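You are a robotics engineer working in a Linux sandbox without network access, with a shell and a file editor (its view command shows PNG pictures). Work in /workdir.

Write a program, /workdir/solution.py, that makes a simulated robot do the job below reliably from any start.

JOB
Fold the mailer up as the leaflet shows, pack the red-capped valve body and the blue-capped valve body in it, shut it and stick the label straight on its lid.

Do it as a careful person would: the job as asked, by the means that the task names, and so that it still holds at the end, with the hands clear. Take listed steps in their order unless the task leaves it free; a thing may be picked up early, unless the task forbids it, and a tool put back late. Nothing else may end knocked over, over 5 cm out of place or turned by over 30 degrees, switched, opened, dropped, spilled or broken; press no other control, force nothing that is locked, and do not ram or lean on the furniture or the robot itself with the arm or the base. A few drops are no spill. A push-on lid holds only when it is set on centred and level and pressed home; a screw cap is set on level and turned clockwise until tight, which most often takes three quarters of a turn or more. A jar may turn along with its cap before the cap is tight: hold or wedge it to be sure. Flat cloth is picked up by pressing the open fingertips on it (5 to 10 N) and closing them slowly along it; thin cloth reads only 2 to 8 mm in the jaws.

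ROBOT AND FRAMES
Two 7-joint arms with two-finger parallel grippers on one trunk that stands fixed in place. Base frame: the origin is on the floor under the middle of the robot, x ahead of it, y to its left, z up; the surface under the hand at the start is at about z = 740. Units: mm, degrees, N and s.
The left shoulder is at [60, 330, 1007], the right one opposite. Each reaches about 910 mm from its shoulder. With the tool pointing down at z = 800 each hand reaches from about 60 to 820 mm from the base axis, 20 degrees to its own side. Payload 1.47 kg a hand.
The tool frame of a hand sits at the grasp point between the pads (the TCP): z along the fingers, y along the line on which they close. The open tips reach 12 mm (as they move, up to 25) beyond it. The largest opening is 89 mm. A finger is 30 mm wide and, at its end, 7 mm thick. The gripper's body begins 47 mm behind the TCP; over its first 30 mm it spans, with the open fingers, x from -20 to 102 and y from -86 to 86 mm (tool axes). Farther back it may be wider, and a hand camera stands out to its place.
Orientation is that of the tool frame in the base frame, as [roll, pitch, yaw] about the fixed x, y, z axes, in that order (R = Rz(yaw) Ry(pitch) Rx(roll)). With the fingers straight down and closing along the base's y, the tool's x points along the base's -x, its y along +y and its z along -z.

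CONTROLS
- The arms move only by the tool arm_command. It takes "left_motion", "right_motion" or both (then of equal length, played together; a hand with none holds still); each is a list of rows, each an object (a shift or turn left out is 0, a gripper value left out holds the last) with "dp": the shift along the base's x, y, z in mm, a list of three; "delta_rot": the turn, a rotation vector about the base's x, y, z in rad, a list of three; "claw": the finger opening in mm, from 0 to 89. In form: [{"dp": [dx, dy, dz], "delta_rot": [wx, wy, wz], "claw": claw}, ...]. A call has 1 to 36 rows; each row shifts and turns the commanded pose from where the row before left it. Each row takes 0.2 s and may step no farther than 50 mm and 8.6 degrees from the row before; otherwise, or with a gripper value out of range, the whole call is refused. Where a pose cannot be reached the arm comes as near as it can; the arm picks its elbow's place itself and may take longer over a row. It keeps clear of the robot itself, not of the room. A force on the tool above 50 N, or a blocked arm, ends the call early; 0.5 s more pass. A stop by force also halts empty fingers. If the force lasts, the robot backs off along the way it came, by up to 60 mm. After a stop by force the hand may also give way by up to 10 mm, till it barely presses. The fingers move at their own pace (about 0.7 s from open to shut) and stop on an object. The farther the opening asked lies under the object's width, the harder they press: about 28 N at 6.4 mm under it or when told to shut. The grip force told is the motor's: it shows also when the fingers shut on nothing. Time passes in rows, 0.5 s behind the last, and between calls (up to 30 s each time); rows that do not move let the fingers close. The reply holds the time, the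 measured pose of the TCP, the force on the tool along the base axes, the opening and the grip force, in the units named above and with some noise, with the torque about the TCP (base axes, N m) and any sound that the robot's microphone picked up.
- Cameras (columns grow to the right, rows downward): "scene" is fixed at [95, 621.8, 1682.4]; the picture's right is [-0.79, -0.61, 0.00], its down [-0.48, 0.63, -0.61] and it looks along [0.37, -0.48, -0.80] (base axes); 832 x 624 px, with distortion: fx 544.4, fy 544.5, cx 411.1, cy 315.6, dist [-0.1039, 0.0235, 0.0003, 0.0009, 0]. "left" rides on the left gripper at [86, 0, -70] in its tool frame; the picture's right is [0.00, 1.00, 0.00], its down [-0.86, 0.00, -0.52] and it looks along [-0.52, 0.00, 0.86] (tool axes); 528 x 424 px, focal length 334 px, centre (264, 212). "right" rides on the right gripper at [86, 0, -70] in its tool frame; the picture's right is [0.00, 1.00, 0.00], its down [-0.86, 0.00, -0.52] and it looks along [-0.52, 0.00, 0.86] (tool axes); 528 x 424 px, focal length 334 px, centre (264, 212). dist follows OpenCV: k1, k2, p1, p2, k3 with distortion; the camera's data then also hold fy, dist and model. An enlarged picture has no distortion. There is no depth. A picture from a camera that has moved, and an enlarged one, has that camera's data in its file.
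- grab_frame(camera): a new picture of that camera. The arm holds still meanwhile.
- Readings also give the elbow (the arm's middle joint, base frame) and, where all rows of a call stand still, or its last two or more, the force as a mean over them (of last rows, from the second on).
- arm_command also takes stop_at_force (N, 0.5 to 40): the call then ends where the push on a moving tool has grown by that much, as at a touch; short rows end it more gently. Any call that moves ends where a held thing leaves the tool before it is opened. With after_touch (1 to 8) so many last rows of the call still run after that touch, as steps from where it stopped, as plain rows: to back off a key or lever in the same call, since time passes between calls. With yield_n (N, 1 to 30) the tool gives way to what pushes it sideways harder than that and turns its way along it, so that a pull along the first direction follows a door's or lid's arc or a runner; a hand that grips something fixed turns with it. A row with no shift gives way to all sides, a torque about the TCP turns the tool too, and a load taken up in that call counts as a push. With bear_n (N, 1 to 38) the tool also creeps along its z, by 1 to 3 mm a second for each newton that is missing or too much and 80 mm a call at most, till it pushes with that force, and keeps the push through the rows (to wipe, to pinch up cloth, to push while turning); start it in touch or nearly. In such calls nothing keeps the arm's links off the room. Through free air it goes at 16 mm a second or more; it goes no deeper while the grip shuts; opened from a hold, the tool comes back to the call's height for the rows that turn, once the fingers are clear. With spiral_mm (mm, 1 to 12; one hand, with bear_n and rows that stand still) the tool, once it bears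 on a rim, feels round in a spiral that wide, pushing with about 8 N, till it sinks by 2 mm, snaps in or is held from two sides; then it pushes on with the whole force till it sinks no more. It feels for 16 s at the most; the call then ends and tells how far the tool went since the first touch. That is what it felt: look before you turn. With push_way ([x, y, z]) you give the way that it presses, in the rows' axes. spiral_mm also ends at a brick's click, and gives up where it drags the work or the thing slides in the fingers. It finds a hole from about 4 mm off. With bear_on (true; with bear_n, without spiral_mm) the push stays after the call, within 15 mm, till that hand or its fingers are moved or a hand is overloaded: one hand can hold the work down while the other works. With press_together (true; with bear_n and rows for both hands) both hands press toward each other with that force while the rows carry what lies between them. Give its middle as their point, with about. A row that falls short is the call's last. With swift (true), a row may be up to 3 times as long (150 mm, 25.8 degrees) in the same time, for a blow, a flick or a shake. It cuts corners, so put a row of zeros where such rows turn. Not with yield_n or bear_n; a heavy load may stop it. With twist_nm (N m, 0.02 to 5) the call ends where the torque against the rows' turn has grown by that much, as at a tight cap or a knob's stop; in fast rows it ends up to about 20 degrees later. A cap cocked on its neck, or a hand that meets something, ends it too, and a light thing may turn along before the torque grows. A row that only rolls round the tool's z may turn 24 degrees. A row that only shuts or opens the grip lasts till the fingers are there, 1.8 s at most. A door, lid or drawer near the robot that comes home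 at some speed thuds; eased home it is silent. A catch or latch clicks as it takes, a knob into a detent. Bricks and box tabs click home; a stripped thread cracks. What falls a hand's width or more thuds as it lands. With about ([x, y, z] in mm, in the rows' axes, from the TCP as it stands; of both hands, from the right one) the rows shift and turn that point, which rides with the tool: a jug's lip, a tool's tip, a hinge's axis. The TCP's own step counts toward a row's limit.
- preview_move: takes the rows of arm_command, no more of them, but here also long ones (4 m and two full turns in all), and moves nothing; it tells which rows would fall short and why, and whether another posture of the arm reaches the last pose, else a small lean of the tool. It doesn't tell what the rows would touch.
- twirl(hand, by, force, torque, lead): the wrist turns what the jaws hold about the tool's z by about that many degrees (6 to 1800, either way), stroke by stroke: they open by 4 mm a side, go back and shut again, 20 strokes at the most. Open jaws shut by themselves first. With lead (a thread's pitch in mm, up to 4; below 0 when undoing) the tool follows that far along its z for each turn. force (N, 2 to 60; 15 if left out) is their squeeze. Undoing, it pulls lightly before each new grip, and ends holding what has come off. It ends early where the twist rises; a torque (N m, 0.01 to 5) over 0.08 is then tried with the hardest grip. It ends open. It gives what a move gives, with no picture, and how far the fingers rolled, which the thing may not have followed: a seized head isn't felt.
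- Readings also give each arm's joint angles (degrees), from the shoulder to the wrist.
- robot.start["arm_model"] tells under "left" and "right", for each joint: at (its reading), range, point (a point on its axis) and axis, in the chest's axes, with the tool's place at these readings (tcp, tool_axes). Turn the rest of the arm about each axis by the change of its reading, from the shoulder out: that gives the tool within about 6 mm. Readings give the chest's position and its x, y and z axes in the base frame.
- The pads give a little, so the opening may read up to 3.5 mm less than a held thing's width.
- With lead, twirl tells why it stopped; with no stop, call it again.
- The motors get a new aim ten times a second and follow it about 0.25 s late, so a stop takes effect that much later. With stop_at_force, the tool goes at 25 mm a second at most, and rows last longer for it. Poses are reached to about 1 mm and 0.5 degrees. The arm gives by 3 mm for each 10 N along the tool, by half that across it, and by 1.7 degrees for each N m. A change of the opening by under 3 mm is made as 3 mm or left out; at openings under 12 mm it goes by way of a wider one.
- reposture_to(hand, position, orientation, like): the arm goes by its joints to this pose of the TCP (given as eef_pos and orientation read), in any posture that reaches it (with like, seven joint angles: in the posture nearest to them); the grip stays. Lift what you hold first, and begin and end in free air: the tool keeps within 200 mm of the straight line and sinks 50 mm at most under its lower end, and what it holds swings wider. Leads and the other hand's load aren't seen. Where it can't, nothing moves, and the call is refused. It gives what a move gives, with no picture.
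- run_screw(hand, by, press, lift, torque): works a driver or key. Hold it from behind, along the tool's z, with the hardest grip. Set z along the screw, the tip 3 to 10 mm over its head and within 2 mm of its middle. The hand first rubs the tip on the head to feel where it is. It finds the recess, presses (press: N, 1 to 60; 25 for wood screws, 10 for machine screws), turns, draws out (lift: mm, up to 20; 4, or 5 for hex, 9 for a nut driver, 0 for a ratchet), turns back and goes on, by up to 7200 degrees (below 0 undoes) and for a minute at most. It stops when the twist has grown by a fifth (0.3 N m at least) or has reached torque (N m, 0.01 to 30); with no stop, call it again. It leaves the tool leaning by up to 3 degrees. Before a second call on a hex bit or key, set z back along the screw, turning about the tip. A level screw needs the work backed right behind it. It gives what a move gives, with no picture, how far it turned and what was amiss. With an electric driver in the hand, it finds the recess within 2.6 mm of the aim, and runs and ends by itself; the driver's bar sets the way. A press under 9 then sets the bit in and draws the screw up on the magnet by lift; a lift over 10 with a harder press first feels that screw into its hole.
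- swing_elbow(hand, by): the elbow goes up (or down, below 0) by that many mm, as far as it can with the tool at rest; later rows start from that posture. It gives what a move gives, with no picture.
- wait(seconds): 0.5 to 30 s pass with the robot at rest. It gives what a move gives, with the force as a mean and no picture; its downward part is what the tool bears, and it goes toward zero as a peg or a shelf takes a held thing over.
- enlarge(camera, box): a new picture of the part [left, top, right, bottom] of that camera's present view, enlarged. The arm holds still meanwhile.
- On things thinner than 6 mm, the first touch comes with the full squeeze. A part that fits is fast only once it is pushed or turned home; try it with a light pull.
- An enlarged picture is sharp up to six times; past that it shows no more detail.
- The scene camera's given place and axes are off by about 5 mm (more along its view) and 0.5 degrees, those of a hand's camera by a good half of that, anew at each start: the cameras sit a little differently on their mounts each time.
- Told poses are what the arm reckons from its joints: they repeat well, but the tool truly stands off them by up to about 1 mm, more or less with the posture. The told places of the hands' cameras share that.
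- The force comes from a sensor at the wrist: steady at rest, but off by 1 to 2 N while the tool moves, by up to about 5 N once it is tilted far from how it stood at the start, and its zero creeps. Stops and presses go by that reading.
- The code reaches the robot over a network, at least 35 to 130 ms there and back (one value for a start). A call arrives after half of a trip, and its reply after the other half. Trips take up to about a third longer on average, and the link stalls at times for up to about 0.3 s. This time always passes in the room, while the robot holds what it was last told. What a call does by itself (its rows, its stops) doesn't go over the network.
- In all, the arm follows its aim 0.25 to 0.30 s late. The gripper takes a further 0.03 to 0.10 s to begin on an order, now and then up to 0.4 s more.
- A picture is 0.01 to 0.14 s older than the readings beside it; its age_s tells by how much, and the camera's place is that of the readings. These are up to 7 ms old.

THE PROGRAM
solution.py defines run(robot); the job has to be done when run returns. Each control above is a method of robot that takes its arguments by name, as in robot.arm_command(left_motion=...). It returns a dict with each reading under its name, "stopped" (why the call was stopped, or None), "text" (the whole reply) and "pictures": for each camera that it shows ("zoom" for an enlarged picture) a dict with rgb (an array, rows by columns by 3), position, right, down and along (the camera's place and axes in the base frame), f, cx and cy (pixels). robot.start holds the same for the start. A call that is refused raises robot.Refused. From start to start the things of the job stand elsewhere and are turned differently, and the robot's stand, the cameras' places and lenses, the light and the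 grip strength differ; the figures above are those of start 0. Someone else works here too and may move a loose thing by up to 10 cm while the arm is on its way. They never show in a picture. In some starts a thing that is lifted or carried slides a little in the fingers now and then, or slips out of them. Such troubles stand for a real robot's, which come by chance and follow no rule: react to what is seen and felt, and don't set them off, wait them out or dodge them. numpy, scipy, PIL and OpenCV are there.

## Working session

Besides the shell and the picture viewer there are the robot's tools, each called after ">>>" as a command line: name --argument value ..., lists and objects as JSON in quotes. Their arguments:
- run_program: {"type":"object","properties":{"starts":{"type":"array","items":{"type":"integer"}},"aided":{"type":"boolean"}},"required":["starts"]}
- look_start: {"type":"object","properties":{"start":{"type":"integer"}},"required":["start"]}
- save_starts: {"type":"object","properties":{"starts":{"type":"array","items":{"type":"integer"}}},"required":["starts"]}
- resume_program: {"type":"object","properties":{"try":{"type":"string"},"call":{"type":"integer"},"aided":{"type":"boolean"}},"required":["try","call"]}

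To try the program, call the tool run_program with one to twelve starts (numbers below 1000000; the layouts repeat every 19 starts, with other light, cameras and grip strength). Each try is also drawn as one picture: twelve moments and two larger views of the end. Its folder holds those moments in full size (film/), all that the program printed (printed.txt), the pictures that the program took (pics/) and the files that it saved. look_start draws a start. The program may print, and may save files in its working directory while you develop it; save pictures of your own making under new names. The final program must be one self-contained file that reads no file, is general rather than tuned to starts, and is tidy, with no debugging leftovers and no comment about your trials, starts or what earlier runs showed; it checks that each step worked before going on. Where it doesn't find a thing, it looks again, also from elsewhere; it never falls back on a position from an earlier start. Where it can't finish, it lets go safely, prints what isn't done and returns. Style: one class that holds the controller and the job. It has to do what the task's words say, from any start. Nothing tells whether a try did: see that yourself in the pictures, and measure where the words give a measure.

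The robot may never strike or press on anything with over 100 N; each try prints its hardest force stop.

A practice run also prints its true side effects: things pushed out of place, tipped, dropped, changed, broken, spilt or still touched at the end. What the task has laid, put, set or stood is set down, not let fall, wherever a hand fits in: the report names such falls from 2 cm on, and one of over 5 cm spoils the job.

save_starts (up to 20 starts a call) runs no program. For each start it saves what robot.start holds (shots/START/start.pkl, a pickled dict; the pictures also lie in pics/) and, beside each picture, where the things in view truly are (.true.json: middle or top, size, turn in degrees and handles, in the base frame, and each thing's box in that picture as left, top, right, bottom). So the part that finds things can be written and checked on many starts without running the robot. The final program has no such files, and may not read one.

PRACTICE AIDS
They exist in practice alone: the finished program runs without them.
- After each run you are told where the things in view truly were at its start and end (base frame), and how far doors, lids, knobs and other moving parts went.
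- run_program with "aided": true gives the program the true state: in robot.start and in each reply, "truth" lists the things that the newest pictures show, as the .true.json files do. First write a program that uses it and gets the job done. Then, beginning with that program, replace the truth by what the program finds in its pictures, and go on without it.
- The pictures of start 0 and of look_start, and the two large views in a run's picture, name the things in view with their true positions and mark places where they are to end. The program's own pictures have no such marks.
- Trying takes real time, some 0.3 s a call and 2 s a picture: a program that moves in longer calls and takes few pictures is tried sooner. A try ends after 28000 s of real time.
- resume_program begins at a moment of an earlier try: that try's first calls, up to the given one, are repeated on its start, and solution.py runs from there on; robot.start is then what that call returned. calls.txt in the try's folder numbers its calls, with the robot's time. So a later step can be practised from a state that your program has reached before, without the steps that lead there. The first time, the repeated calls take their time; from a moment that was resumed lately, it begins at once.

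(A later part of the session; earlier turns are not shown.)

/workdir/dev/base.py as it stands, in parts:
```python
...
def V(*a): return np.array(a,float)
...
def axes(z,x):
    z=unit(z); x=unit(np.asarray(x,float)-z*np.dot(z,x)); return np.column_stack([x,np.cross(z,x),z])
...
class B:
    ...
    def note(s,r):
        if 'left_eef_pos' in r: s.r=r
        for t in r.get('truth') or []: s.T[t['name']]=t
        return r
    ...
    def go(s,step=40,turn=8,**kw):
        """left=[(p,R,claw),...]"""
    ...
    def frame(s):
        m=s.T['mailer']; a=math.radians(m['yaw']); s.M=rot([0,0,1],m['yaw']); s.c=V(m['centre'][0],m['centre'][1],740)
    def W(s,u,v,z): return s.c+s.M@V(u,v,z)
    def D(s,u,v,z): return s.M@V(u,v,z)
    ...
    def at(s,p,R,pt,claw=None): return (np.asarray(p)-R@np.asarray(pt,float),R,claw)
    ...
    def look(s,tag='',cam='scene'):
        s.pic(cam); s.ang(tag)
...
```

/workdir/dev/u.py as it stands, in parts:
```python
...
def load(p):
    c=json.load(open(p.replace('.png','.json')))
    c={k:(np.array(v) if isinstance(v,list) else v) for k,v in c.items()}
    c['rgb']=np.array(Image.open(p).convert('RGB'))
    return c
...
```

>>> resume_program --try "runs/011_start0" --call 43 --aided true

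```text
start 0: the program ran to its end; ended at 132 s after 36 calls; force stops 0; side effects: fo box is still touched; fo box front is still touched; picture: runs/015_start0/film.png
truly, at the start (base frame, mm): mailer middle [433.0, -18.0, 741.0], turned -91.0 degrees; red-capped valve body middle [501.0, 235.0, 767.0], turned 120.0 degrees; mailer inside top [437.0, -18.0, 743.0], turned -91.0 degrees; blue-capped valve body middle [385.0, 436.0, 767.0], turned 178.0 degrees; label middle [450.0, -371.0, 815.0], turned -93.0 degrees; mailer left inner wall middle [438.0, 209.0, 741.0], turned to -0.0 degrees (shut 90.0, open 0.0); mailer left wall top middle [437.0, 169.0, 741.0], turned to -0.0 degrees (shut 90.0, open 0.0); mailer right outer wall middle [429.0, -164.0, 741.0], turned to -0.0 degrees (shut 90.0, open 0.0); mailer left outer wall middle [436.0, 128.0, 741.0], turned to -0.0 degrees (shut 90.0, open 0.0); mailer right back ear middle [512.0, -145.0, 741.0], turned to 0.0 degrees (shut 90.0, open 0.0); mailer right wall top middle [428.0, -204.0, 741.0], turned to 0.0 degrees (shut 90.0, open 0.0); mailer left front ear middle [353.0, 110.0, 741.0], turned to -0.0 degrees (shut 90.0, open 0.0); mailer right front ear middle [347.0, -141.0, 741.0], turned to -0.0 degrees (shut 90.0, open 0.0); mailer right inner wall middle [427.0, -244.0, 741.0], turned to 0.0 degrees (shut 90.0, open 0.0); mailer left back ear middle [518.0, 106.0, 741.0], turned to 0.0 degrees (shut 90.0, open 0.0); mailer back wall middle [517.0, -20.0, 741.0], turned to -0.0 degrees (shut 90.0, open 0.0)
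truly, at the end (base frame, mm): mailer middle [443.0, -19.0, 741.0], turned -90.0 degrees; red-capped valve body middle [503.0, 236.0, 767.0], turned 119.0 degrees; mailer inside top [447.0, -19.0, 743.0], turned -90.0 degrees; blue-capped valve body middle [385.0, 436.0, 767.0], turned 178.0 degrees; label middle [450.0, -371.0, 815.0], turned -93.0 degrees; mailer back wall middle [527.0, -18.0, 742.0], turned to 0.0 degrees (shut 90.0, open 0.0); mailer front wall middle [387.0, -19.0, 777.0], turned to 74.8 degrees (shut 90.0, open 0.0); mailer right front ear middle [388.0, -145.0, 776.0], turned to 0.0 degrees (shut 90.0, open 0.0); mailer left back ear middle [524.0, 107.0, 742.0], turned to 0.1 degrees (shut 90.0, open 0.0); mailer left front ear middle [386.0, 106.0, 776.0], turned to 0.0 degrees (shut 90.0, open 0.0); mailer left outer wall middle [442.0, 127.0, 742.0], turned to 0.0 degrees (shut 90.0, open 0.0); mailer right back ear middle [527.0, -144.0, 742.0], turned to 0.0 degrees (shut 90.0, open 0.0); mailer lid middle [610.0, -17.0, 742.0], turned to -0.0 degrees (shut 90.0, open 0.0); mailer right outer wall middle [444.0, -165.0, 742.0], turned to 0.2 degrees (shut 90.0, open 0.0); mailer left wall top middle [442.0, 168.0, 742.0], turned to -0.0 degrees (shut 90.0, open 0.0); mailer left lid wing middle [607.0, 107.0, 742.0], turned to -0.0 degrees (shut 90.0, open 0.0)
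truly, parts that move: mailer left inner wall turns from 90 (shut) to 0 (open) degrees: -0 at the start, -0 to -0 on the way, -0 at the end; mailer left wall top turns from 90 (shut) to 0 (open) degrees: -0 at the start, -0.1 to -0 on the way, -0 at the end; mailer right outer wall turns from 90 (shut) to 0 (open) degrees: -0 at the start, -0 to 0.2 on the way, 0.2 at the end; mailer left outer wall turns from 90 (shut) to 0 (open) degrees: -0 at the start, -0 to -0 on the way, 0 at the end; mailer right back ear turns from 90 (shut) to 0 (open) degrees: 0 at the start, 0 to 0 on the way, 0 at the end; mailer right wall top turns from 90 (shut) to 0 (open) degrees: 0 at the start, 0 to 0 on the way, 0 at the end; mailer left front ear turns from 90 (shut) to 0 (open) degrees: -0 at the start, -0 to -0 on the way, 0 at the end; mailer right front ear turns from 90 (shut) to 0 (open) degrees: -0 at the start, -0 to -0 on the way, 0 at the end
 t=63 [444.0, -19.0, 741.0] -90.0 0 {'fw': 113.6}
   [ 28.6 -24.9  55.4] [-0.1 -2.7  3.4] t=63 [444.0, -19.0, 741.0] -90.0 0 {'fw': 113.6}
  w30 [ 28.7 -24.7  55.2] [-0.2 -2.5  2.4] t=94 [443.0, -19.0, 741.0] -90.0 0 {'fw': 113.9}
   rel t=96 [443.0, -19.0, 741.0] -90.0 0 {'fw': 67.0}
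cyc t=105 [443.0, -19.0, 741.0] -90.0 0 {'fw': 67.7}
cyc t=113 [443.0, -19.0, 741.0] -90.0 0 {'fw': 68.0}
75 [-0.07, 0.01, -0.02] [-0.3 -0.1 -0.9] t=115 [443.0, -19.0, 741.0] -90.0 0 {'fw': 74.8}
85 [-0.03, 0.02, -0.03] [-0.7 -0.2 -0.9] t=117 [443.0, -19.0, 741.0] -90.0 0 {'fw': 84.6}
95 [-0.08, 0.07, -0.03] [-0.6 -1.  -0.9] t=119 [443.0, -19.0, 741.0] -90.0 0 {'fw': 94.6}
105 [-0.03, 0.09, -0.03] [-0.7 -1.3 -0.6] t=120 [443.0, -19.0, 741.0] -90.0 0 {'fw': 104.5}
115 [-0.08, 0.04, -0.03] [-0.8 -3.4  0.6] t=122 [443.0, -19.0, 741.0] -90.0 0 {'fw': 113.4}
125 [0.02, -0.07, -0.03] [ 2.1 -6.5  2.9] t=124 [443.0, -19.0, 741.0] -90.0 0 {'fw': 124.7}
115 [-0.02, 0.16, -0.03] [ 0.2 -2.4 -1.1] t=125 [443.0, -19.0, 741.0] -90.0 0 {'fw': 114.6}
105 [-0.09, 0.07, -0.01] [-0.1 -1.1 -0.2] t=127 [443.0, -19.0, 741.0] -90.0 0 {'fw': 104.7}
95 [-0.04, 0.1, -0.05] [-1.  -0.5 -0.3] t=129 [443.0, -19.0, 741.0] -90.0 0 {'fw': 94.4}
85 [-0.11, 0.02, -0.05] [-0.4 -0.2 -0.8] t=130 [443.0, -19.0, 741.0] -90.0 0 {'fw': 85.0}
75 [-0.04, 0.04, -0.02] [-0.7 -0.  -0.6] t=132 [443.0, -19.0, 741.0] -90.0 0 {'fw': 74.8}
```

```bash
cd /workdir; ls; ls dev runs; cat dev/base.py; cat dev/e2.py; cat dev/u.py; cat dev/mk; cat dev/mont.py
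```

```text
__pycache__
dev
pics
runs
shots
solution.py
start0
dev:
base.py
e1.py
e2.py
mk
mont.py
u.py

runs:
002_start7
003_start7
004_start0
005_start0
006_start0
007_start0
008_start0
009_start0
010_start0
011_start0
012_start0
013_start0
014_start0
015_start0
import numpy as np, math, time
from scipy.spatial.transform import Rotation as Rot
from PIL import Image
np.set_printoptions(precision=1,suppress=True,linewidth=160)
def V(*a): return np.array(a,float)
def unit(v): v=np.asarray(v,float); return v/np.linalg.norm(v)
def axes(z,x):
    z=unit(z); x=unit(np.asarray(x,float)-z*np.dot(z,x)); return np.column_stack([x,np.cross(z,x),z])
def rot(ax,deg): return Rot.from_rotvec(unit(ax)*math.radians(deg)).as_matrix()
DOWN=axes([0,0,-1],[-1,0,0])
class B:
    def __init__(s,robot):
        s.robot=robot; s.r=robot.start; s.T={}; s.note(s.r)
        s.cmd={h:s.aim(h) for h in('left','right')}
    def note(s,r):
        if 'left_eef_pos' in r: s.r=r
        for t in r.get('truth') or []: s.T[t['name']]=t
        return r
    def pose(s,h): return np.array(s.r[h+'_eef_pos'],float),Rot.from_euler('xyz',s.r[h+'_orientation'],degrees=True).as_matrix()
    def aim(s,h):
        p,R=s.pose(h); f=R.T@s.F(h)
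        if np.linalg.norm(f)<2: return p,R
        m=np.array(s.r[h+'_moment'])
        return p-R@(f*V(.15,.15,.3)),Rot.from_rotvec(-np.radians(1.7)*m).as_matrix()@R
    def go(s,step=40,turn=8,**kw):
        """left=[(p,R,claw),...]"""
        paths={h:kw.pop(h) for h in('left','right') if h in kw}
        paths={h:(p if isinstance(p,list) else [p]) for h,p in paths.items()}
        n=max(len(p) for p in paths.values()); rows={h:[] for h in paths}
        cur=dict(s.cmd)
        for i in range(n):
            seg={}
            for h,p in paths.items():
                w=p[min(i,len(p)-1)]; P=cur[h][0] if w[0] is None else np.asarray(w[0],float); R=cur[h][1] if w[1] is None else w[1]
                seg[h]=(P-cur[h][0],Rot.from_matrix(R@cur[h][1].T).as_rotvec(),w[2] if len(w)>2 else None); cur[h]=(P,R)
            k=max(1,*[math.ceil(max(np.linalg.norm(d)/step,np.degrees(np.linalg.norm(w))/turn)) for d,w,_ in seg.values()])
            for h,(d,w,c) in seg.items():
                for j in range(k):
                    row={'dp':(d/k).tolist(),'delta_rot':(w/k).tolist()}
                    if c is not None: row['claw']=float(c)
                    rows[h].append(row)
        N=len(next(iter(rows.values())))
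        for a in range(0,N,36):
            r=s.note(s.robot.arm_command(**{h+'_motion':rows[h][a:a+36] for h in rows},**kw))
            if r['stopped']:
                'as was asked' in r['stopped'] or print('STOP',r['stopped'][11:90])
                for h in paths: s.cmd[h]=s.aim(h)
                return r
        for h in paths:
            s.cmd[h]=cur[h]
            e=s.aim(h)[0]-cur[h][0]
            if 'bear_n' in kw: s.cmd[h]=s.aim(h)
            elif np.linalg.norm(e)>5:
                print('off',h,e,[l for l in r['text'].split('\n') if not l.startswith(('left_','right_','chest','t:','left joints','right joints'))]); s.cmd[h]=s.aim(h)
        return r
    def pic(s,cam,box=None):
        r=s.robot.enlarge(camera=cam,box=box) if box else s.robot.grab_frame(camera=cam)
        for t in r.get('truth') or []: s.T[t['name']]=t
        return r['pictures']['zoom' if box else cam]
    def ang(s,tag=''):
        print(tag,'t=%.0f'%s.r['t'],s.T['mailer']['centre'],s.T['mailer']['yaw'],s.T['mailer']['tilt'],{''.join(w[0] for w in n.split()[1:]):t['now'] for n,t in sorted(s.T.items()) if 'now' in t and abs(t['now'])>0.6})
    def F(s,h): return np.array(s.r[h+'_wrist_force'])
    def frame(s):
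        m=s.T['mailer']; a=math.radians(m['yaw']); s.M=rot([0,0,1],m['yaw']); s.c=V(m['centre'][0],m['centre'][1],740)
    def W(s,u,v,z): return s.c+s.M@V(u,v,z)
    def D(s,u,v,z): return s.M@V(u,v,z)
    def L(s,p): return s.M.T@(np.asarray(p)-s.c)
    def at(s,p,R,pt,claw=None): return (np.asarray(p)-R@np.asarray(pt,float),R,claw)
    def pt(s,h,pt): p,R=s.pose(h); return s.L(p+R@np.asarray(pt,float))
    def look(s,tag='',cam='scene'):
        s.pic(cam); s.ang(tag)
def tipz(w): return 59.098+math.sqrt(55**2-(w/2-9)**2)+61-150
def sup(R,n,w=0):
    """farthest reach of the closed fingertips along n, from the tip centre"""
    d=R.T@n
    return 12*abs(d[0])+(w/2+7)*abs(d[1])-3*d[2]+3*math.hypot(d[0],d[2])
TIP=V(0,0,24.4)
def run(robot):
    b=B(robot); b.look(); b.frame()
    def tl(a): return b.D(0,math.sin(math.radians(a)),-math.cos(math.radians(a)))
    RR=lambda a: axes(tl(a),b.D(1,0,0))
    pt=V(0,44.5,10.6)
    def P(t=''): print(' ',t,b.pt('right',pt),b.M.T@b.F('right'),end='')
    u=30
    def arc(a,r=62,t=1.5): 
        a=math.radians(a); return b.at(b.W(u,-46.6-r*math.cos(a)-t*math.sin(a),1.5+r*math.sin(a)-t*math.cos(a)),RR(35),pt)
    P(); b.look()
    b.note(robot.wait(seconds=30)); P('w30'); b.look()
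    b.go(right=[arc(x) for x in range(120,39,-10)],step=12); b.look('   rel')
    for k in range(2):
        for j in range(3):
            b.go(right=[arc(x) for x in list(range(50,126,15))+list(range(110,49,-15))],step=20)
        b.look('cyc')
    for x in (75,85,95,105,115,125,115,105,95,85,75):
        b.go(right=[arc(x),(None,None),(None,None),(None,None)],step=8); print(x,b.r['right_moment'],np.array(b.r['right_mean force'])@b.M,end=''); b.look()
import json,glob,numpy as np,cv2,os
from PIL import Image
def load(p):
    c=json.load(open(p.replace('.png','.json')))
    c={k:(np.array(v) if isinstance(v,list) else v) for k,v in c.items()}
    c['rgb']=np.array(Image.open(p).convert('RGB'))
    return c
def proj(c,P):
    P=np.asarray(P,float)-c['position']
    z=P@c['along']; x=P@c['right']/z; y=P@c['down']/z
    if 'dist' in c:
        k1,k2,p1,p2,k3=c['dist']; r=x*x+y*y; g=1+k1*r+k2*r*r+k3*r**3
        x,y=x*g+2*p1*x*y+p2*(r+2*x*x), y*g+p1*(r+2*y*y)+2*p2*x*y
    return np.stack([c['f']*x+c['cx'],c.get('fy',c['f'])*y+c['cy']],-1),z
def ray(c,u,v):
    d=c['along']+c['right']*(u-c['cx'])/c['f']+c['down']*(v-c['cy'])/c['f']
    return d/np.linalg.norm(d)
def hit(c,u,v,z):
    d=ray(c,u,v); return c['position']+d*(z-c['position'][2])/d[2]
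def ortho(cs,o,ex,ey,xr,yr,s):
    X,Y=np.meshgrid(np.arange(xr[0],xr[1],1/s),np.arange(yr[0],yr[1],1/s))
    P=np.asarray(o)+X[...,None]*np.asarray(ex)+Y[...,None]*np.asarray(ey)
    out=np.zeros(X.shape+(3,),np.uint8)
    for c in cs:
        uv,z=proj(c,P); h,w=c['rgb'].shape[:2]
        ok=(uv[...,0]>1)&(uv[...,0]<w-2)&(uv[...,1]>1)&(uv[...,1]<h-2)&(z>0)
        im=cv2.remap(c['rgb'],uv[...,0].astype('f4'),uv[...,1].astype('f4'),cv2.INTER_CUBIC)
        out[ok]=im[ok]
    return out
#!/bin/bash
cd /workdir/dev; cat "$@" > ../solution.py; python3 -m py_compile ../solution.py
import sys
from PIL import Image
def mont(fs,out,cols=3,w=None,gain=1):
    ims=[Image.open(f).convert('RGB') for f in fs]
    w=w or ims[0].width; h=int(w*ims[0].height/ims[0].width)
    rows=(len(ims)+cols-1)//cols
    W=Image.new('RGB',(w*cols,h*rows))
    for j,im in enumerate(ims): W.paste(im.resize((w,h),Image.LANCZOS).point(lambda v:min(255,int(255*(v/255)**(1/gain)))),((j%cols)*w,(j//cols)*h))
    W.save(out)
if __name__=='__main__':
    mont(sys.argv[4:],'/tmp/m.png',int(sys.argv[1]),int(sys.argv[2]),float(sys.argv[3]))
```

View /workdir/start0/pics/000_scene.png

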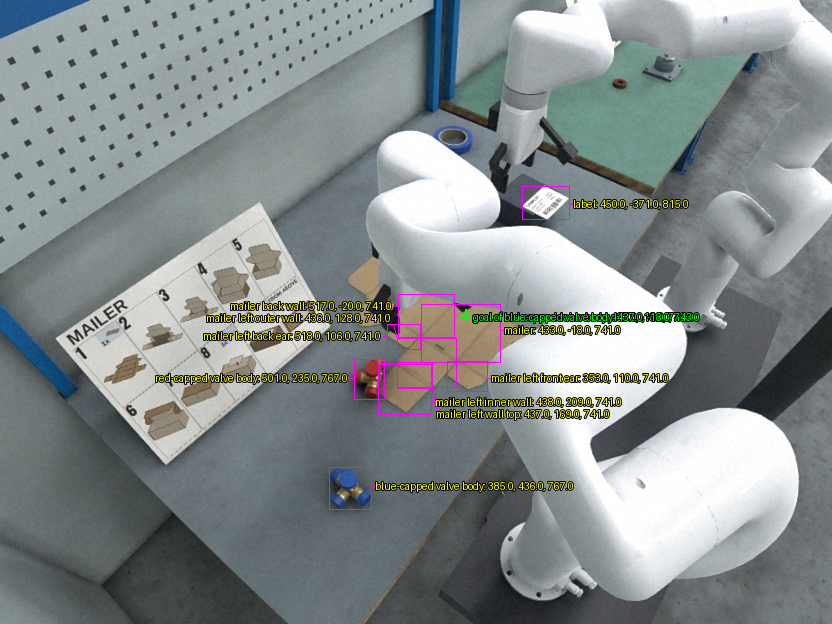

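```bash
cd /workdir; ls pics runs/002_start7 runs/002_start7/pics runs/003_start7/pics runs/004_start0/pics runs/015_start0; cat shots/0/pics/000_scene.true.json | python3 -c "
import json,sys
for t in json.load(sys.stdin)['things']: print(t)"
```

```text
pics:

runs/002_start7:
calls.txt
film
film.png
leaf_a.png
pics
printed.txt
solution.py

runs/002_start7/pics:
000_left.json
000_left.png
000_right.json
000_right.png
000_scene.json
000_scene.png
001_zoom.json
001_zoom.png

runs/003_start7/pics:
000_left.json
000_left.png
000_right.json
000_right.png
000_scene.json
000_scene.png
001_zoom.json
001_zoom.png
002_zoom.json
002_zoom.png
003_zoom.json
003_zoom.png
004_zoom.json
004_zoom.png
005_zoom.json
005_zoom.png
006_zoom.json
006_zoom.png
007_zoom.json
007_zoom.png
008_zoom.json
008_zoom.png
009_zoom.json
009_zoom.png
010_zoom.json
010_zoom.png
011_zoom.json
011_zoom.png
012_zoom.json
012_zoom.png
013_zoom.json
013_zoom.png
014_zoom.json
014_zoom.png
015_zoom.json
015_zoom.png
016_zoom.json
016_zoom.png
017_zoom.json
017_zoom.png
018_zoom.json
018_zoom.png
019_zoom.json
019_zoom.png
020_zoom.json
020_zoom.png
021_zoom.json
021_zoom.png
022_zoom.json
022_zoom.png
023_zoom.json
023_zoom.png
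024_zoom.json
024_zoom.png
025_zoom.json
025_zoom.png
026_zoom.json
026_zoom.png
027_zoom.json
027_zoom.png

runs/004_start0/pics:
000_left.json
000_left.png
000_right.json
000_right.png
000_scene.json
000_scene.png
002_right.json
002_right.png
003_zoom.json
003_zoom.png
004_zoom.json
004_zoom.png
005_zoom.json
005_zoom.png
006_zoom.json
006_zoom.png
007_zoom.json
007_zoom.png
008_zoom.json
008_zoom.png
009_zoom.json
009_zoom.png
010_zoom.json
010_zoom.png
011_zoom.json
011_zoom.png
012_scene.json
012_scene.png
014_right.json
014_right.png
016_right.json
016_right.png
019_right.json
019_right.png
021_left.json
021_left.png
024_left.json
024_left.png
026_left.json
026_left.png
028_left.json
028_left.png
031_left.json
031_left.png

runs/015_start0:
calls.txt
film
film.png
pics
printed.txt
solution.py
{'name': 'mailer', 'centre': [433.0, -18.0, 741.0], 'size': [216.0, 93.0, 3.0], 'yaw': -91.0, 'tilt': 0, 'foot_top_z': [740.0, 743.0], 'box': [421, 304, 500, 362]}
{'name': 'red-capped valve body', 'centre': [501.0, 235.0, 767.0], 'size': [78.0, 54.0, 54.0], 'yaw': 120.0, 'tilt': 0, 'foot_top_z': [740.0, 794.0], 'box': [354, 359, 384, 399]}
{'name': 'mailer inside', 'top': [437.0, -18.0, 743.0], 'size': [172.0, 66.0], 'yaw': -91.0}
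{'name': 'blue-capped valve body', 'centre': [385.0, 436.0, 767.0], 'size': [78.0, 54.0, 54.0], 'yaw': 178.0, 'tilt': 0, 'foot_top_z': [740.0, 794.0], 'box': [329, 467, 371, 509]}
{'name': 'label', 'centre': [450.0, -371.0, 815.0], 'size': [100.0, 70.0, 0.0], 'yaw': -93.0, 'tilt': 0, 'foot_top_z': [815.0, 816.0], 'box': [522, 186, 569, 219]}
{'name': 'mailer left inner wall', 'centre': [438.0, 209.0, 741.0], 'handles': [[439.0, 239.0, 741.0]], 'moves': 'turns', 'axis': [1.0, -0.02, 0.0], 'pivot': [437.0, 172.0, 741.0], 'now': -0.0, 'shut_open': [90.0, 0.0], 'box': [378, 364, 431, 414]}
{'name': 'mailer left wall top', 'centre': [437.0, 169.0, 741.0], 'moves': 'turns', 'axis': [1.0, -0.02, 0.0], 'pivot': [437.0, 166.0, 741.0], 'now': -0.0, 'shut_open': [90.0, 0.0], 'box': [397, 362, 432, 388]}
{'name': 'mailer right outer wall', 'centre': [429.0, -164.0, 741.0], 'moves': 'turns', 'axis': [-1.0, 0.02, 0.0], 'pivot': [430.0, -126.0, 741.0], 'now': -0.0, 'shut_open': [90.0, 0.0]}
{'name': 'mailer left outer wall', 'centre': [436.0, 128.0, 741.0], 'moves': 'turns', 'axis': [1.0, -0.02, 0.0], 'pivot': [435.0, 91.0, 741.0], 'now': -0.0, 'shut_open': [90.0, 0.0], 'box': [397, 338, 456, 387]}
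{'name': 'mailer right back ear', 'centre': [512.0, -145.0, 741.0], 'handles': [[508.0, -159.0, 741.0]], 'moves': 'turns', 'axis': [-1.0, 0.02, 0.0], 'pivot': [515.0, -125.0, 741.0], 'now': 0.0, 'shut_open': [90.0, 0.0]}
{'name': 'mailer right wall top', 'centre': [428.0, -204.0, 741.0], 'moves': 'turns', 'axis': [-1.0, 0.02, 0.0], 'pivot': [428.0, -201.0, 741.0], 'now': 0.0, 'shut_open': [90.0, 0.0]}
{'name': 'mailer left front ear', 'centre': [353.0, 110.0, 741.0], 'handles': [[357.0, 124.0, 741.0]], 'moves': 'turns', 'axis': [1.0, -0.02, 0.0], 'pivot': [351.0, 89.0, 741.0], 'now': -0.0, 'shut_open': [90.0, 0.0], 'box': [447, 361, 487, 391]}
{'name': 'mailer right front ear', 'centre': [347.0, -141.0, 741.0], 'handles': [[350.0, -155.0, 741.0]], 'moves': 'turns', 'axis': [-1.0, 0.02, 0.0], 'pivot': [345.0, -120.0, 741.0], 'now': -0.0, 'shut_open': [90.0, 0.0]}
{'name': 'mailer right inner wall', 'centre': [427.0, -244.0, 741.0], 'handles': [[426.0, -274.0, 741.0]], 'moves': 'turns', 'axis': [-1.0, 0.02, 0.0], 'pivot': [428.0, -208.0, 741.0], 'now': 0.0, 'shut_open': [90.0, 0.0]}
{'name': 'mailer left back ear', 'centre': [518.0, 106.0, 741.0], 'handles': [[515.0, 120.0, 741.0]], 'moves': 'turns', 'axis': [1.0, -0.02, 0.0], 'pivot': [520.0, 85.0, 741.0], 'now': 0.0, 'shut_open': [90.0, 0.0], 'box': [387, 324, 420, 349]}
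{'name': 'mailer back wall', 'centre': [517.0, -20.0, 741.0], 'moves': 'turns', 'axis': [-0.02, -1.0, 0.0], 'pivot': [479.0, -19.0, 741.0], 'now': -0.0, 'shut_open': [90.0, 0.0], 'box': [398, 294, 454, 337]}
```

View /workdir/runs/002_start7/leaf_a.png

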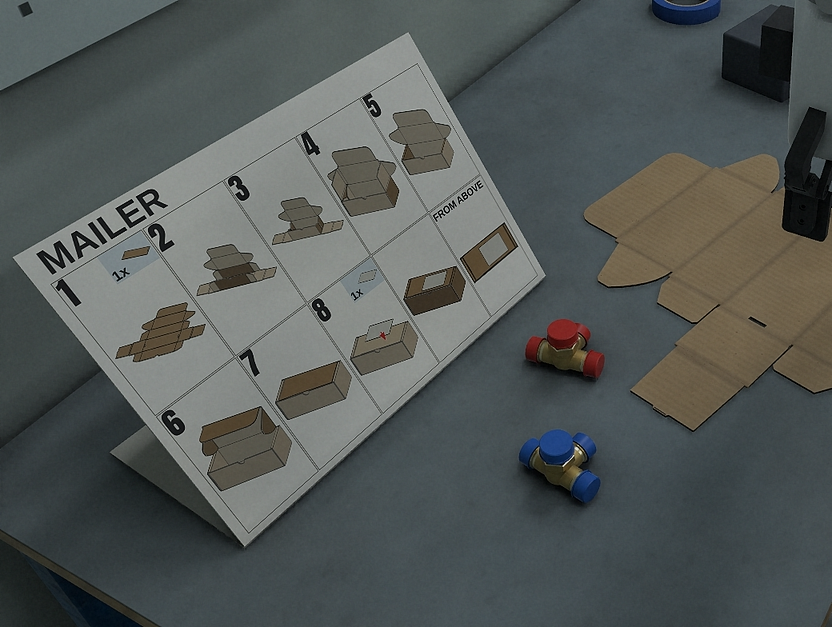

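View /workdir/runs/004_start0/pics/002_right.png

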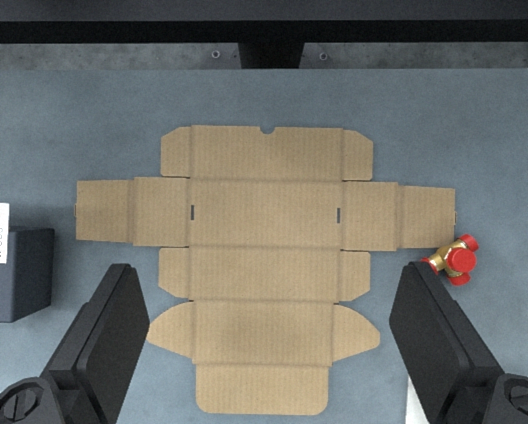

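```bash
cd /workdir; sed -n '/^def run/,$p' runs/010_start0/solution.py; sed -n '/^def run/,$p' runs/011_start0/solution.py; tail -n 12 runs/011_start0/calls.txt | cut -c1-200; cat runs/015_start0/printed.txt | cut -c1-220 | head -20
```

```text
def run(robot):
    b=B(robot); b.pic('scene'); b.frame()
    def tl(a): return b.D(0,math.sin(math.radians(a)),-math.cos(math.radians(a)))
    Rl=axes(b.D(0.3,-0.7,-1),b.D(-1,0.3,0))
    R1=axes(b.D(0.3,-0.3,-1),b.D(-1,1,0))
    b.go(left=[(b.cmd['left'][0]+V(0,0,30),R1),b.at(b.W(0,10,25),Rl,[0,0,24.4]),b.at(b.W(0,10,12),Rl,[0,0,24.4])])
    r=b.go(left=[(None,None)]*7,bear_n=22,push_way=[0,0,-1],bear_on=True); print(b.F('left'),b.pt('left',[0,0,24.4]))
    RR=lambda a: axes(tl(a),b.D(1,0,0))
    pt=V(0,-7,24.4); Rr=RR(0); w=0
    def P(t=''): print(' ',t,b.pt('right',pt),b.M.T@b.F('right'),end='')
    u=30
    b.go(right=[(b.cmd['right'][0]+V(0,0,20),None),b.at(b.W(u,-132,25),Rr,pt,w),(None,None),(None,None),b.at(b.W(u,-132,6),Rr,pt,w)])
    r=b.go(right=b.at(b.W(u,-132,-5),Rr,pt),step=2,stop_at_force=2)
    z=b.pt('right',pt)[2]-0.0; P('t')
    b.go(right=b.at(b.W(u,-122,z),Rr,pt),step=2)
    b.go(right=[(None,None)]*6,bear_n=6,push_way=b.D(0,1,0).tolist()); P('e')
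    for k in range(4):
        b.go(right=(b.cmd['right'][0]+V(0,0,10),None),step=1.5,bear_n=6,push_way=b.D(0,1,0).tolist()); P('up')
        b.look('','scene')
    def arc(a,r=60): 
        a=math.radians(a); return b.W(u,-46.6-r*math.cos(a)-1.5*math.sin(a),1.5+r*math.sin(a)-1.5*math.cos(a))
    p=b.pt('right',pt)
    b.go(right=b.at(b.W(*p)+b.D(0,3,2),RR(25),pt),step=3,turn=4); P('tilt'); b.look()
    b.go(right=b.at(arc(50,65),RR(30),pt),step=5); P('50'); b.look()
    for a in (70,90,110,125,140):
        b.go(right=[b.at(arc(x),RR(30),pt) for x in range(50,a+1,5)],step=8); P(a); b.look()
        b.go(right=[b.at(arc(x),RR(30),pt) for x in range(a,29,-10)],step=12); b.look('   rel')
    robot.wait(seconds=20); b.look('wait')
def run(robot):
    b=B(robot); b.pic('scene'); b.frame()
    def tl(a): return b.D(0,math.sin(math.radians(a)),-math.cos(math.radians(a)))
    RR=lambda a: axes(tl(a),b.D(1,0,0))
    pt=V(0,44.5,10.6); Rr=RR(2.5); w=89
    def P(t=''): print(' ',t,b.pt('right',pt),b.M.T@b.F('right'),end='')
    u=30
    b.go(right=[b.at(b.W(u,-132,25),Rr,pt,w),b.at(b.W(u,-132,6),Rr,pt,w)])
    r=b.go(right=b.at(b.W(u,-132,-5),Rr,pt),step=2,stop_at_force=2)
    z=b.pt('right',pt)[2]-0.0; P('t')
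    b.go(right=b.at(b.W(u,-122,z),Rr,pt),step=2)
    b.go(right=[(None,None)]*6,bear_n=9,push_way=b.D(0,1,0).tolist()); P('e')
    def arc(a,r=60,t=0): 
        a=math.radians(a); return b.W(u,-46.6-r*math.cos(a)-t*math.sin(a),1.5+r*math.sin(a)-t*math.cos(a))
    a0=0
    for a1 in (5,10,15,20,30,40):
        p=b.W(*b.pt('right',pt)); am=math.radians((a0+a1)/2)
        b.go(right=[b.at(p+arc(a,74)-arc(a0,74),RR(2.5+a),pt) for a in np.linspace(a0,a1,6)[1:]],bear_n=9,push_way=b.D(0,math.cos(am),-math.sin(am)).tolist()); P(a1)
        b.look('','scene'); a0=a1
    b.go(right=b.at(arc(40,90),RR(40),pt),step=4); b.look('rel')
    b.go(right=[b.at(arc(4,90),RR(35),pt),b.at(arc(6,62),RR(35),pt)],step=10); P('under'); b.look()
    for a in (50,70,90,110,125,140):
        b.go(right=[b.at(arc(x,62,1.5),RR(35),pt) for x in range(10,a+1,5)],step=8); P(a); b.look()
        b.go(right=[b.at(arc(x,62,1.5),RR(35),pt) for x in range(a,9,-10)],step=12); b.look('   rel')
    robot.wait(seconds=20); b.look('wait')
41 57.8 s arm_command
42 57.8 s grab_frame
43 63.2 s arm_command
44 63.3 s grab_frame
45 66.3 s arm_command
46 66.3 s grab_frame
47 72.3 s arm_command
48 72.4 s grab_frame
49 75.8 s arm_command
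50 75.8 s grab_frame
51 96.4 s wait
52 96.5 s grab_frame
 t=63 [444.0, -19.0, 741.0] -90.0 0 {'fw': 113.6}
   [ 28.6 -24.9  55.4] [-0.1 -2.7  3.4] t=63 [444.0, -19.0, 741.0] -90.0 0 {'fw': 113.6}
  w30 [ 28.7 -24.7  55.2] [-0.2 -2.5  2.4] t=94 [443.0, -19.0, 741.0] -90.0 0 {'fw': 113.9}
   rel t=96 [443.0, -19.0, 741.0] -90.0 0 {'fw': 67.0}
cyc t=105 [443.0, -19.0, 741.0] -90.0 0 {'fw': 67.7}
cyc t=113 [443.0, -19.0, 741.0] -90.0 0 {'fw': 68.0}
75 [-0.07, 0.01, -0.02] [-0.3 -0.1 -0.9] t=115 [443.0, -19.0, 741.0] -90.0 0 {'fw': 74.8}
85 [-0.03, 0.02, -0.03] [-0.7 -0.2 -0.9] t=117 [443.0, -19.0, 741.0] -90.0 0 {'fw': 84.6}
95 [-0.08, 0.07, -0.03] [-0.6 -1.  -0.9] t=119 [443.0, -19.0, 741.0] -90.0 0 {'fw': 94.6}
105 [-0.03, 0.09, -0.03] [-0.7 -1.3 -0.6] t=120 [443.0, -19.0, 741.0] -90.0 0 {'fw': 104.5}
115 [-0.08, 0.04, -0.03] [-0.8 -3.4  0.6] t=122 [443.0, -19.0, 741.0] -90.0 0 {'fw': 113.4}
125 [0.02, -0.07, -0.03] [ 2.1 -6.5  2.9] t=124 [443.0, -19.0, 741.0] -90.0 0 {'fw': 124.7}
115 [-0.02, 0.16, -0.03] [ 0.2 -2.4 -1.1] t=125 [443.0, -19.0, 741.0] -90.0 0 {'fw': 114.6}
105 [-0.09, 0.07, -0.01] [-0.1 -1.1 -0.2] t=127 [443.0, -19.0, 741.0] -90.0 0 {'fw': 104.7}
95 [-0.04, 0.1, -0.05] [-1.  -0.5 -0.3] t=129 [443.0, -19.0, 741.0] -90.0 0 {'fw': 94.4}
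85 [-0.11, 0.02, -0.05] [-0.4 -0.2 -0.8] t=130 [443.0, -19.0, 741.0] -90.0 0 {'fw': 85.0}
75 [-0.04, 0.04, -0.02] [-0.7 -0.  -0.6] t=132 [443.0, -19.0, 741.0] -90.0 0 {'fw': 74.8}
```

```bash
cd /workdir; cat > dev/e2.py <<'E'
def run(robot):
    b=B(robot); b.look(); b.frame()
    def tl(a): return b.D(0,math.sin(math.radians(a)),-math.cos(math.radians(a)))
    RR=lambda a: axes(tl(a),b.D(1,0,0))
    pt=V(0,44.5,10.6)
    u=30
    def arc(a,r=62,t=1.5): 
        a=math.radians(a); return b.at(b.W(u,-46.6-r*math.cos(a)-t*math.sin(a),1.5+r*math.sin(a)-t*math.cos(a)),RR(35),pt)
    def hold(t):
        while t>0: b.note(robot.wait(seconds=min(30,t))); t-=30
    for t in (3,7,10,20,40,80,160):
        b.go(right=[arc(x) for x in (80,95,110,114)],step=20) if t>3 else None
        hold(t); b.look('hold %d'%t)
        b.go(right=[arc(x) for x in (110,95,80,65,50)],step=20); b.look('   rel')
    for t in (10,30,60): hold(t); b.look('free')
E
dev/mk base.py e2.py
```

```text
(no output)
```

>>> resume_program --try "011_start0" --call 43 --aided true

```text
start 0: the program ran to its end; ended at 516 s after 50 calls; force stops 0; side effects: fo box is still touched; picture: runs/016_start0/film.png
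truly, at the start (base frame, mm): mailer middle [433.0, -18.0, 741.0], turned -91.0 degrees; red-capped valve body middle [501.0, 235.0, 767.0], turned 120.0 degrees; mailer inside top [437.0, -18.0, 743.0], turned -91.0 degrees; blue-capped valve body middle [385.0, 436.0, 767.0], turned 178.0 degrees; label middle [450.0, -371.0, 815.0], turned -93.0 degrees; mailer left inner wall middle [438.0, 209.0, 741.0], turned to -0.0 degrees (shut 90.0, open 0.0); mailer left wall top middle [437.0, 169.0, 741.0], turned to -0.0 degrees (shut 90.0, open 0.0); mailer right outer wall middle [429.0, -164.0, 741.0], turned to -0.0 degrees (shut 90.0, open 0.0); mailer left outer wall middle [436.0, 128.0, 741.0], turned to -0.0 degrees (shut 90.0, open 0.0); mailer right back ear middle [512.0, -145.0, 741.0], turned to 0.0 degrees (shut 90.0, open 0.0); mailer right wall top middle [428.0, -204.0, 741.0], turned to 0.0 degrees (shut 90.0, open 0.0); mailer left front ear middle [353.0, 110.0, 741.0], turned to -0.0 degrees (shut 90.0, open 0.0); mailer right front ear middle [347.0, -141.0, 741.0], turned to -0.0 degrees (shut 90.0, open 0.0); mailer right inner wall middle [427.0, -244.0, 741.0], turned to 0.0 degrees (shut 90.0, open 0.0); mailer left back ear middle [518.0, 106.0, 741.0], turned to 0.0 degrees (shut 90.0, open 0.0); mailer back wall middle [517.0, -20.0, 741.0], turned to -0.0 degrees (shut 90.0, open 0.0)
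truly, at the end (base frame, mm): mailer middle [443.0, -19.0, 741.0], turned -89.0 degrees; red-capped valve body middle [503.0, 236.0, 767.0], turned 119.0 degrees; mailer inside top [447.0, -19.0, 743.0], turned -89.0 degrees; blue-capped valve body middle [385.0, 436.0, 767.0], turned 178.0 degrees; label middle [450.0, -371.0, 815.0], turned -93.0 degrees; mailer front wall middle [382.0, -20.0, 776.0], turned to 66.8 degrees (shut 90.0, open 0.0); mailer back wall middle [527.0, -18.0, 741.0], turned to 0.0 degrees (shut 90.0, open 0.0); mailer right front ear middle [383.0, -145.0, 774.0], turned to 0.0 degrees (shut 90.0, open 0.0); mailer left back ear middle [524.0, 107.0, 742.0], turned to 0.1 degrees (shut 90.0, open 0.0); mailer left outer wall middle [441.0, 127.0, 742.0], turned to 0.0 degrees (shut 90.0, open 0.0); mailer left front ear middle [381.0, 106.0, 774.0], turned to 0.0 degrees (shut 90.0, open 0.0); mailer right back ear middle [526.0, -144.0, 742.0], turned to 0.0 degrees (shut 90.0, open 0.0); mailer lid middle [609.0, -18.0, 742.0], turned to -0.0 degrees (shut 90.0, open 0.0); mailer right outer wall middle [444.0, -165.0, 742.0], turned to 0.0 degrees (shut 90.0, open 0.0); mailer left wall top middle [441.0, 168.0, 742.0], turned to -0.0 degrees (shut 90.0, open 0.0); mailer left lid wing middle [606.0, 106.0, 742.0], turned to 0.0 degrees (shut 90.0, open 0.0)
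truly, parts that move: mailer left inner wall turns from 90 (shut) to 0 (open) degrees: -0 at the start, -0 to -0 on the way, -0 at the end; mailer left wall top turns from 90 (shut) to 0 (open) degrees: -0 at the start, -0.1 to -0 on the way, -0 at the end; mailer right outer wall turns from 90 (shut) to 0 (open) degrees: -0 at the start, -0 to 0.2 on the way, 0 at the end; mailer left outer wall turns from 90 (shut) to 0 (open) degrees: -0 at the start, -0 to -0 on the way, 0 at the end; mailer right back ear turns from 90 (shut) to 0 (open) degrees: 0 at the start, 0 to 0 on the way, 0 at the end; mailer right wall top turns from 90 (shut) to 0 (open) degrees: 0 at the start, 0 to 0 on the way, 0 at the end; mailer left front ear turns from 90 (shut) to 0 (open) degrees: -0 at the start, -0 to -0 on the way, 0 at the end; mailer right front ear turns from 90 (shut) to 0 (open) degrees: -0 at the start, -0 to -0 on the way, 0 at the end
 t=63 [444.0, -19.0, 741.0] -90.0 0 {'fw': 113.6}
hold 3 t=67 [444.0, -19.0, 741.0] -90.0 0 {'fw': 113.7}
   rel t=68 [444.0, -19.0, 741.0] -90.0 0 {'fw': 63.4}
hold 7 t=78 [444.0, -19.0, 741.0] -90.0 0 {'fw': 112.7}
   rel t=79 [443.0, -19.0, 741.0] -90.0 0 {'fw': 65.5}
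hold 10 t=92 [443.0, -19.0, 741.0] -90.0 0 {'fw': 113.2}
   rel t=93 [443.0, -19.0, 741.0] -90.0 0 {'fw': 66.1}
hold 20 t=116 [443.0, -19.0, 741.0] -90.0 0 {'fw': 113.0}
   rel t=117 [443.0, -19.0, 741.0] -90.0 0 {'fw': 66.1}
hold 40 t=160 [443.0, -19.0, 741.0] -90.0 0 {'fw': 112.7}
   rel t=162 [443.0, -19.0, 741.0] -90.0 0 {'fw': 66.1}
hold 80 t=245 [443.0, -19.0, 741.0] -89.0 0 {'fw': 113.5}
   rel t=247 [443.0, -19.0, 741.0] -89.0 0 {'fw': 66.5}
hold 160 t=412 [443.0, -19.0, 741.0] -89.0 0 {'fw': 114.0}
   rel t=413 [443.0, -19.0, 741.0] -89.0 0 {'fw': 66.9}
free t=424 [443.0, -19.0, 741.0] -89.0 0 {'fw': 66.8}
free t=454 [443.0, -19.0, 741.0] -89.0 0 {'fw': 66.8}
free t=516 [443.0, -19.0, 741.0] -89.0 0 {'fw': 66.8}
```

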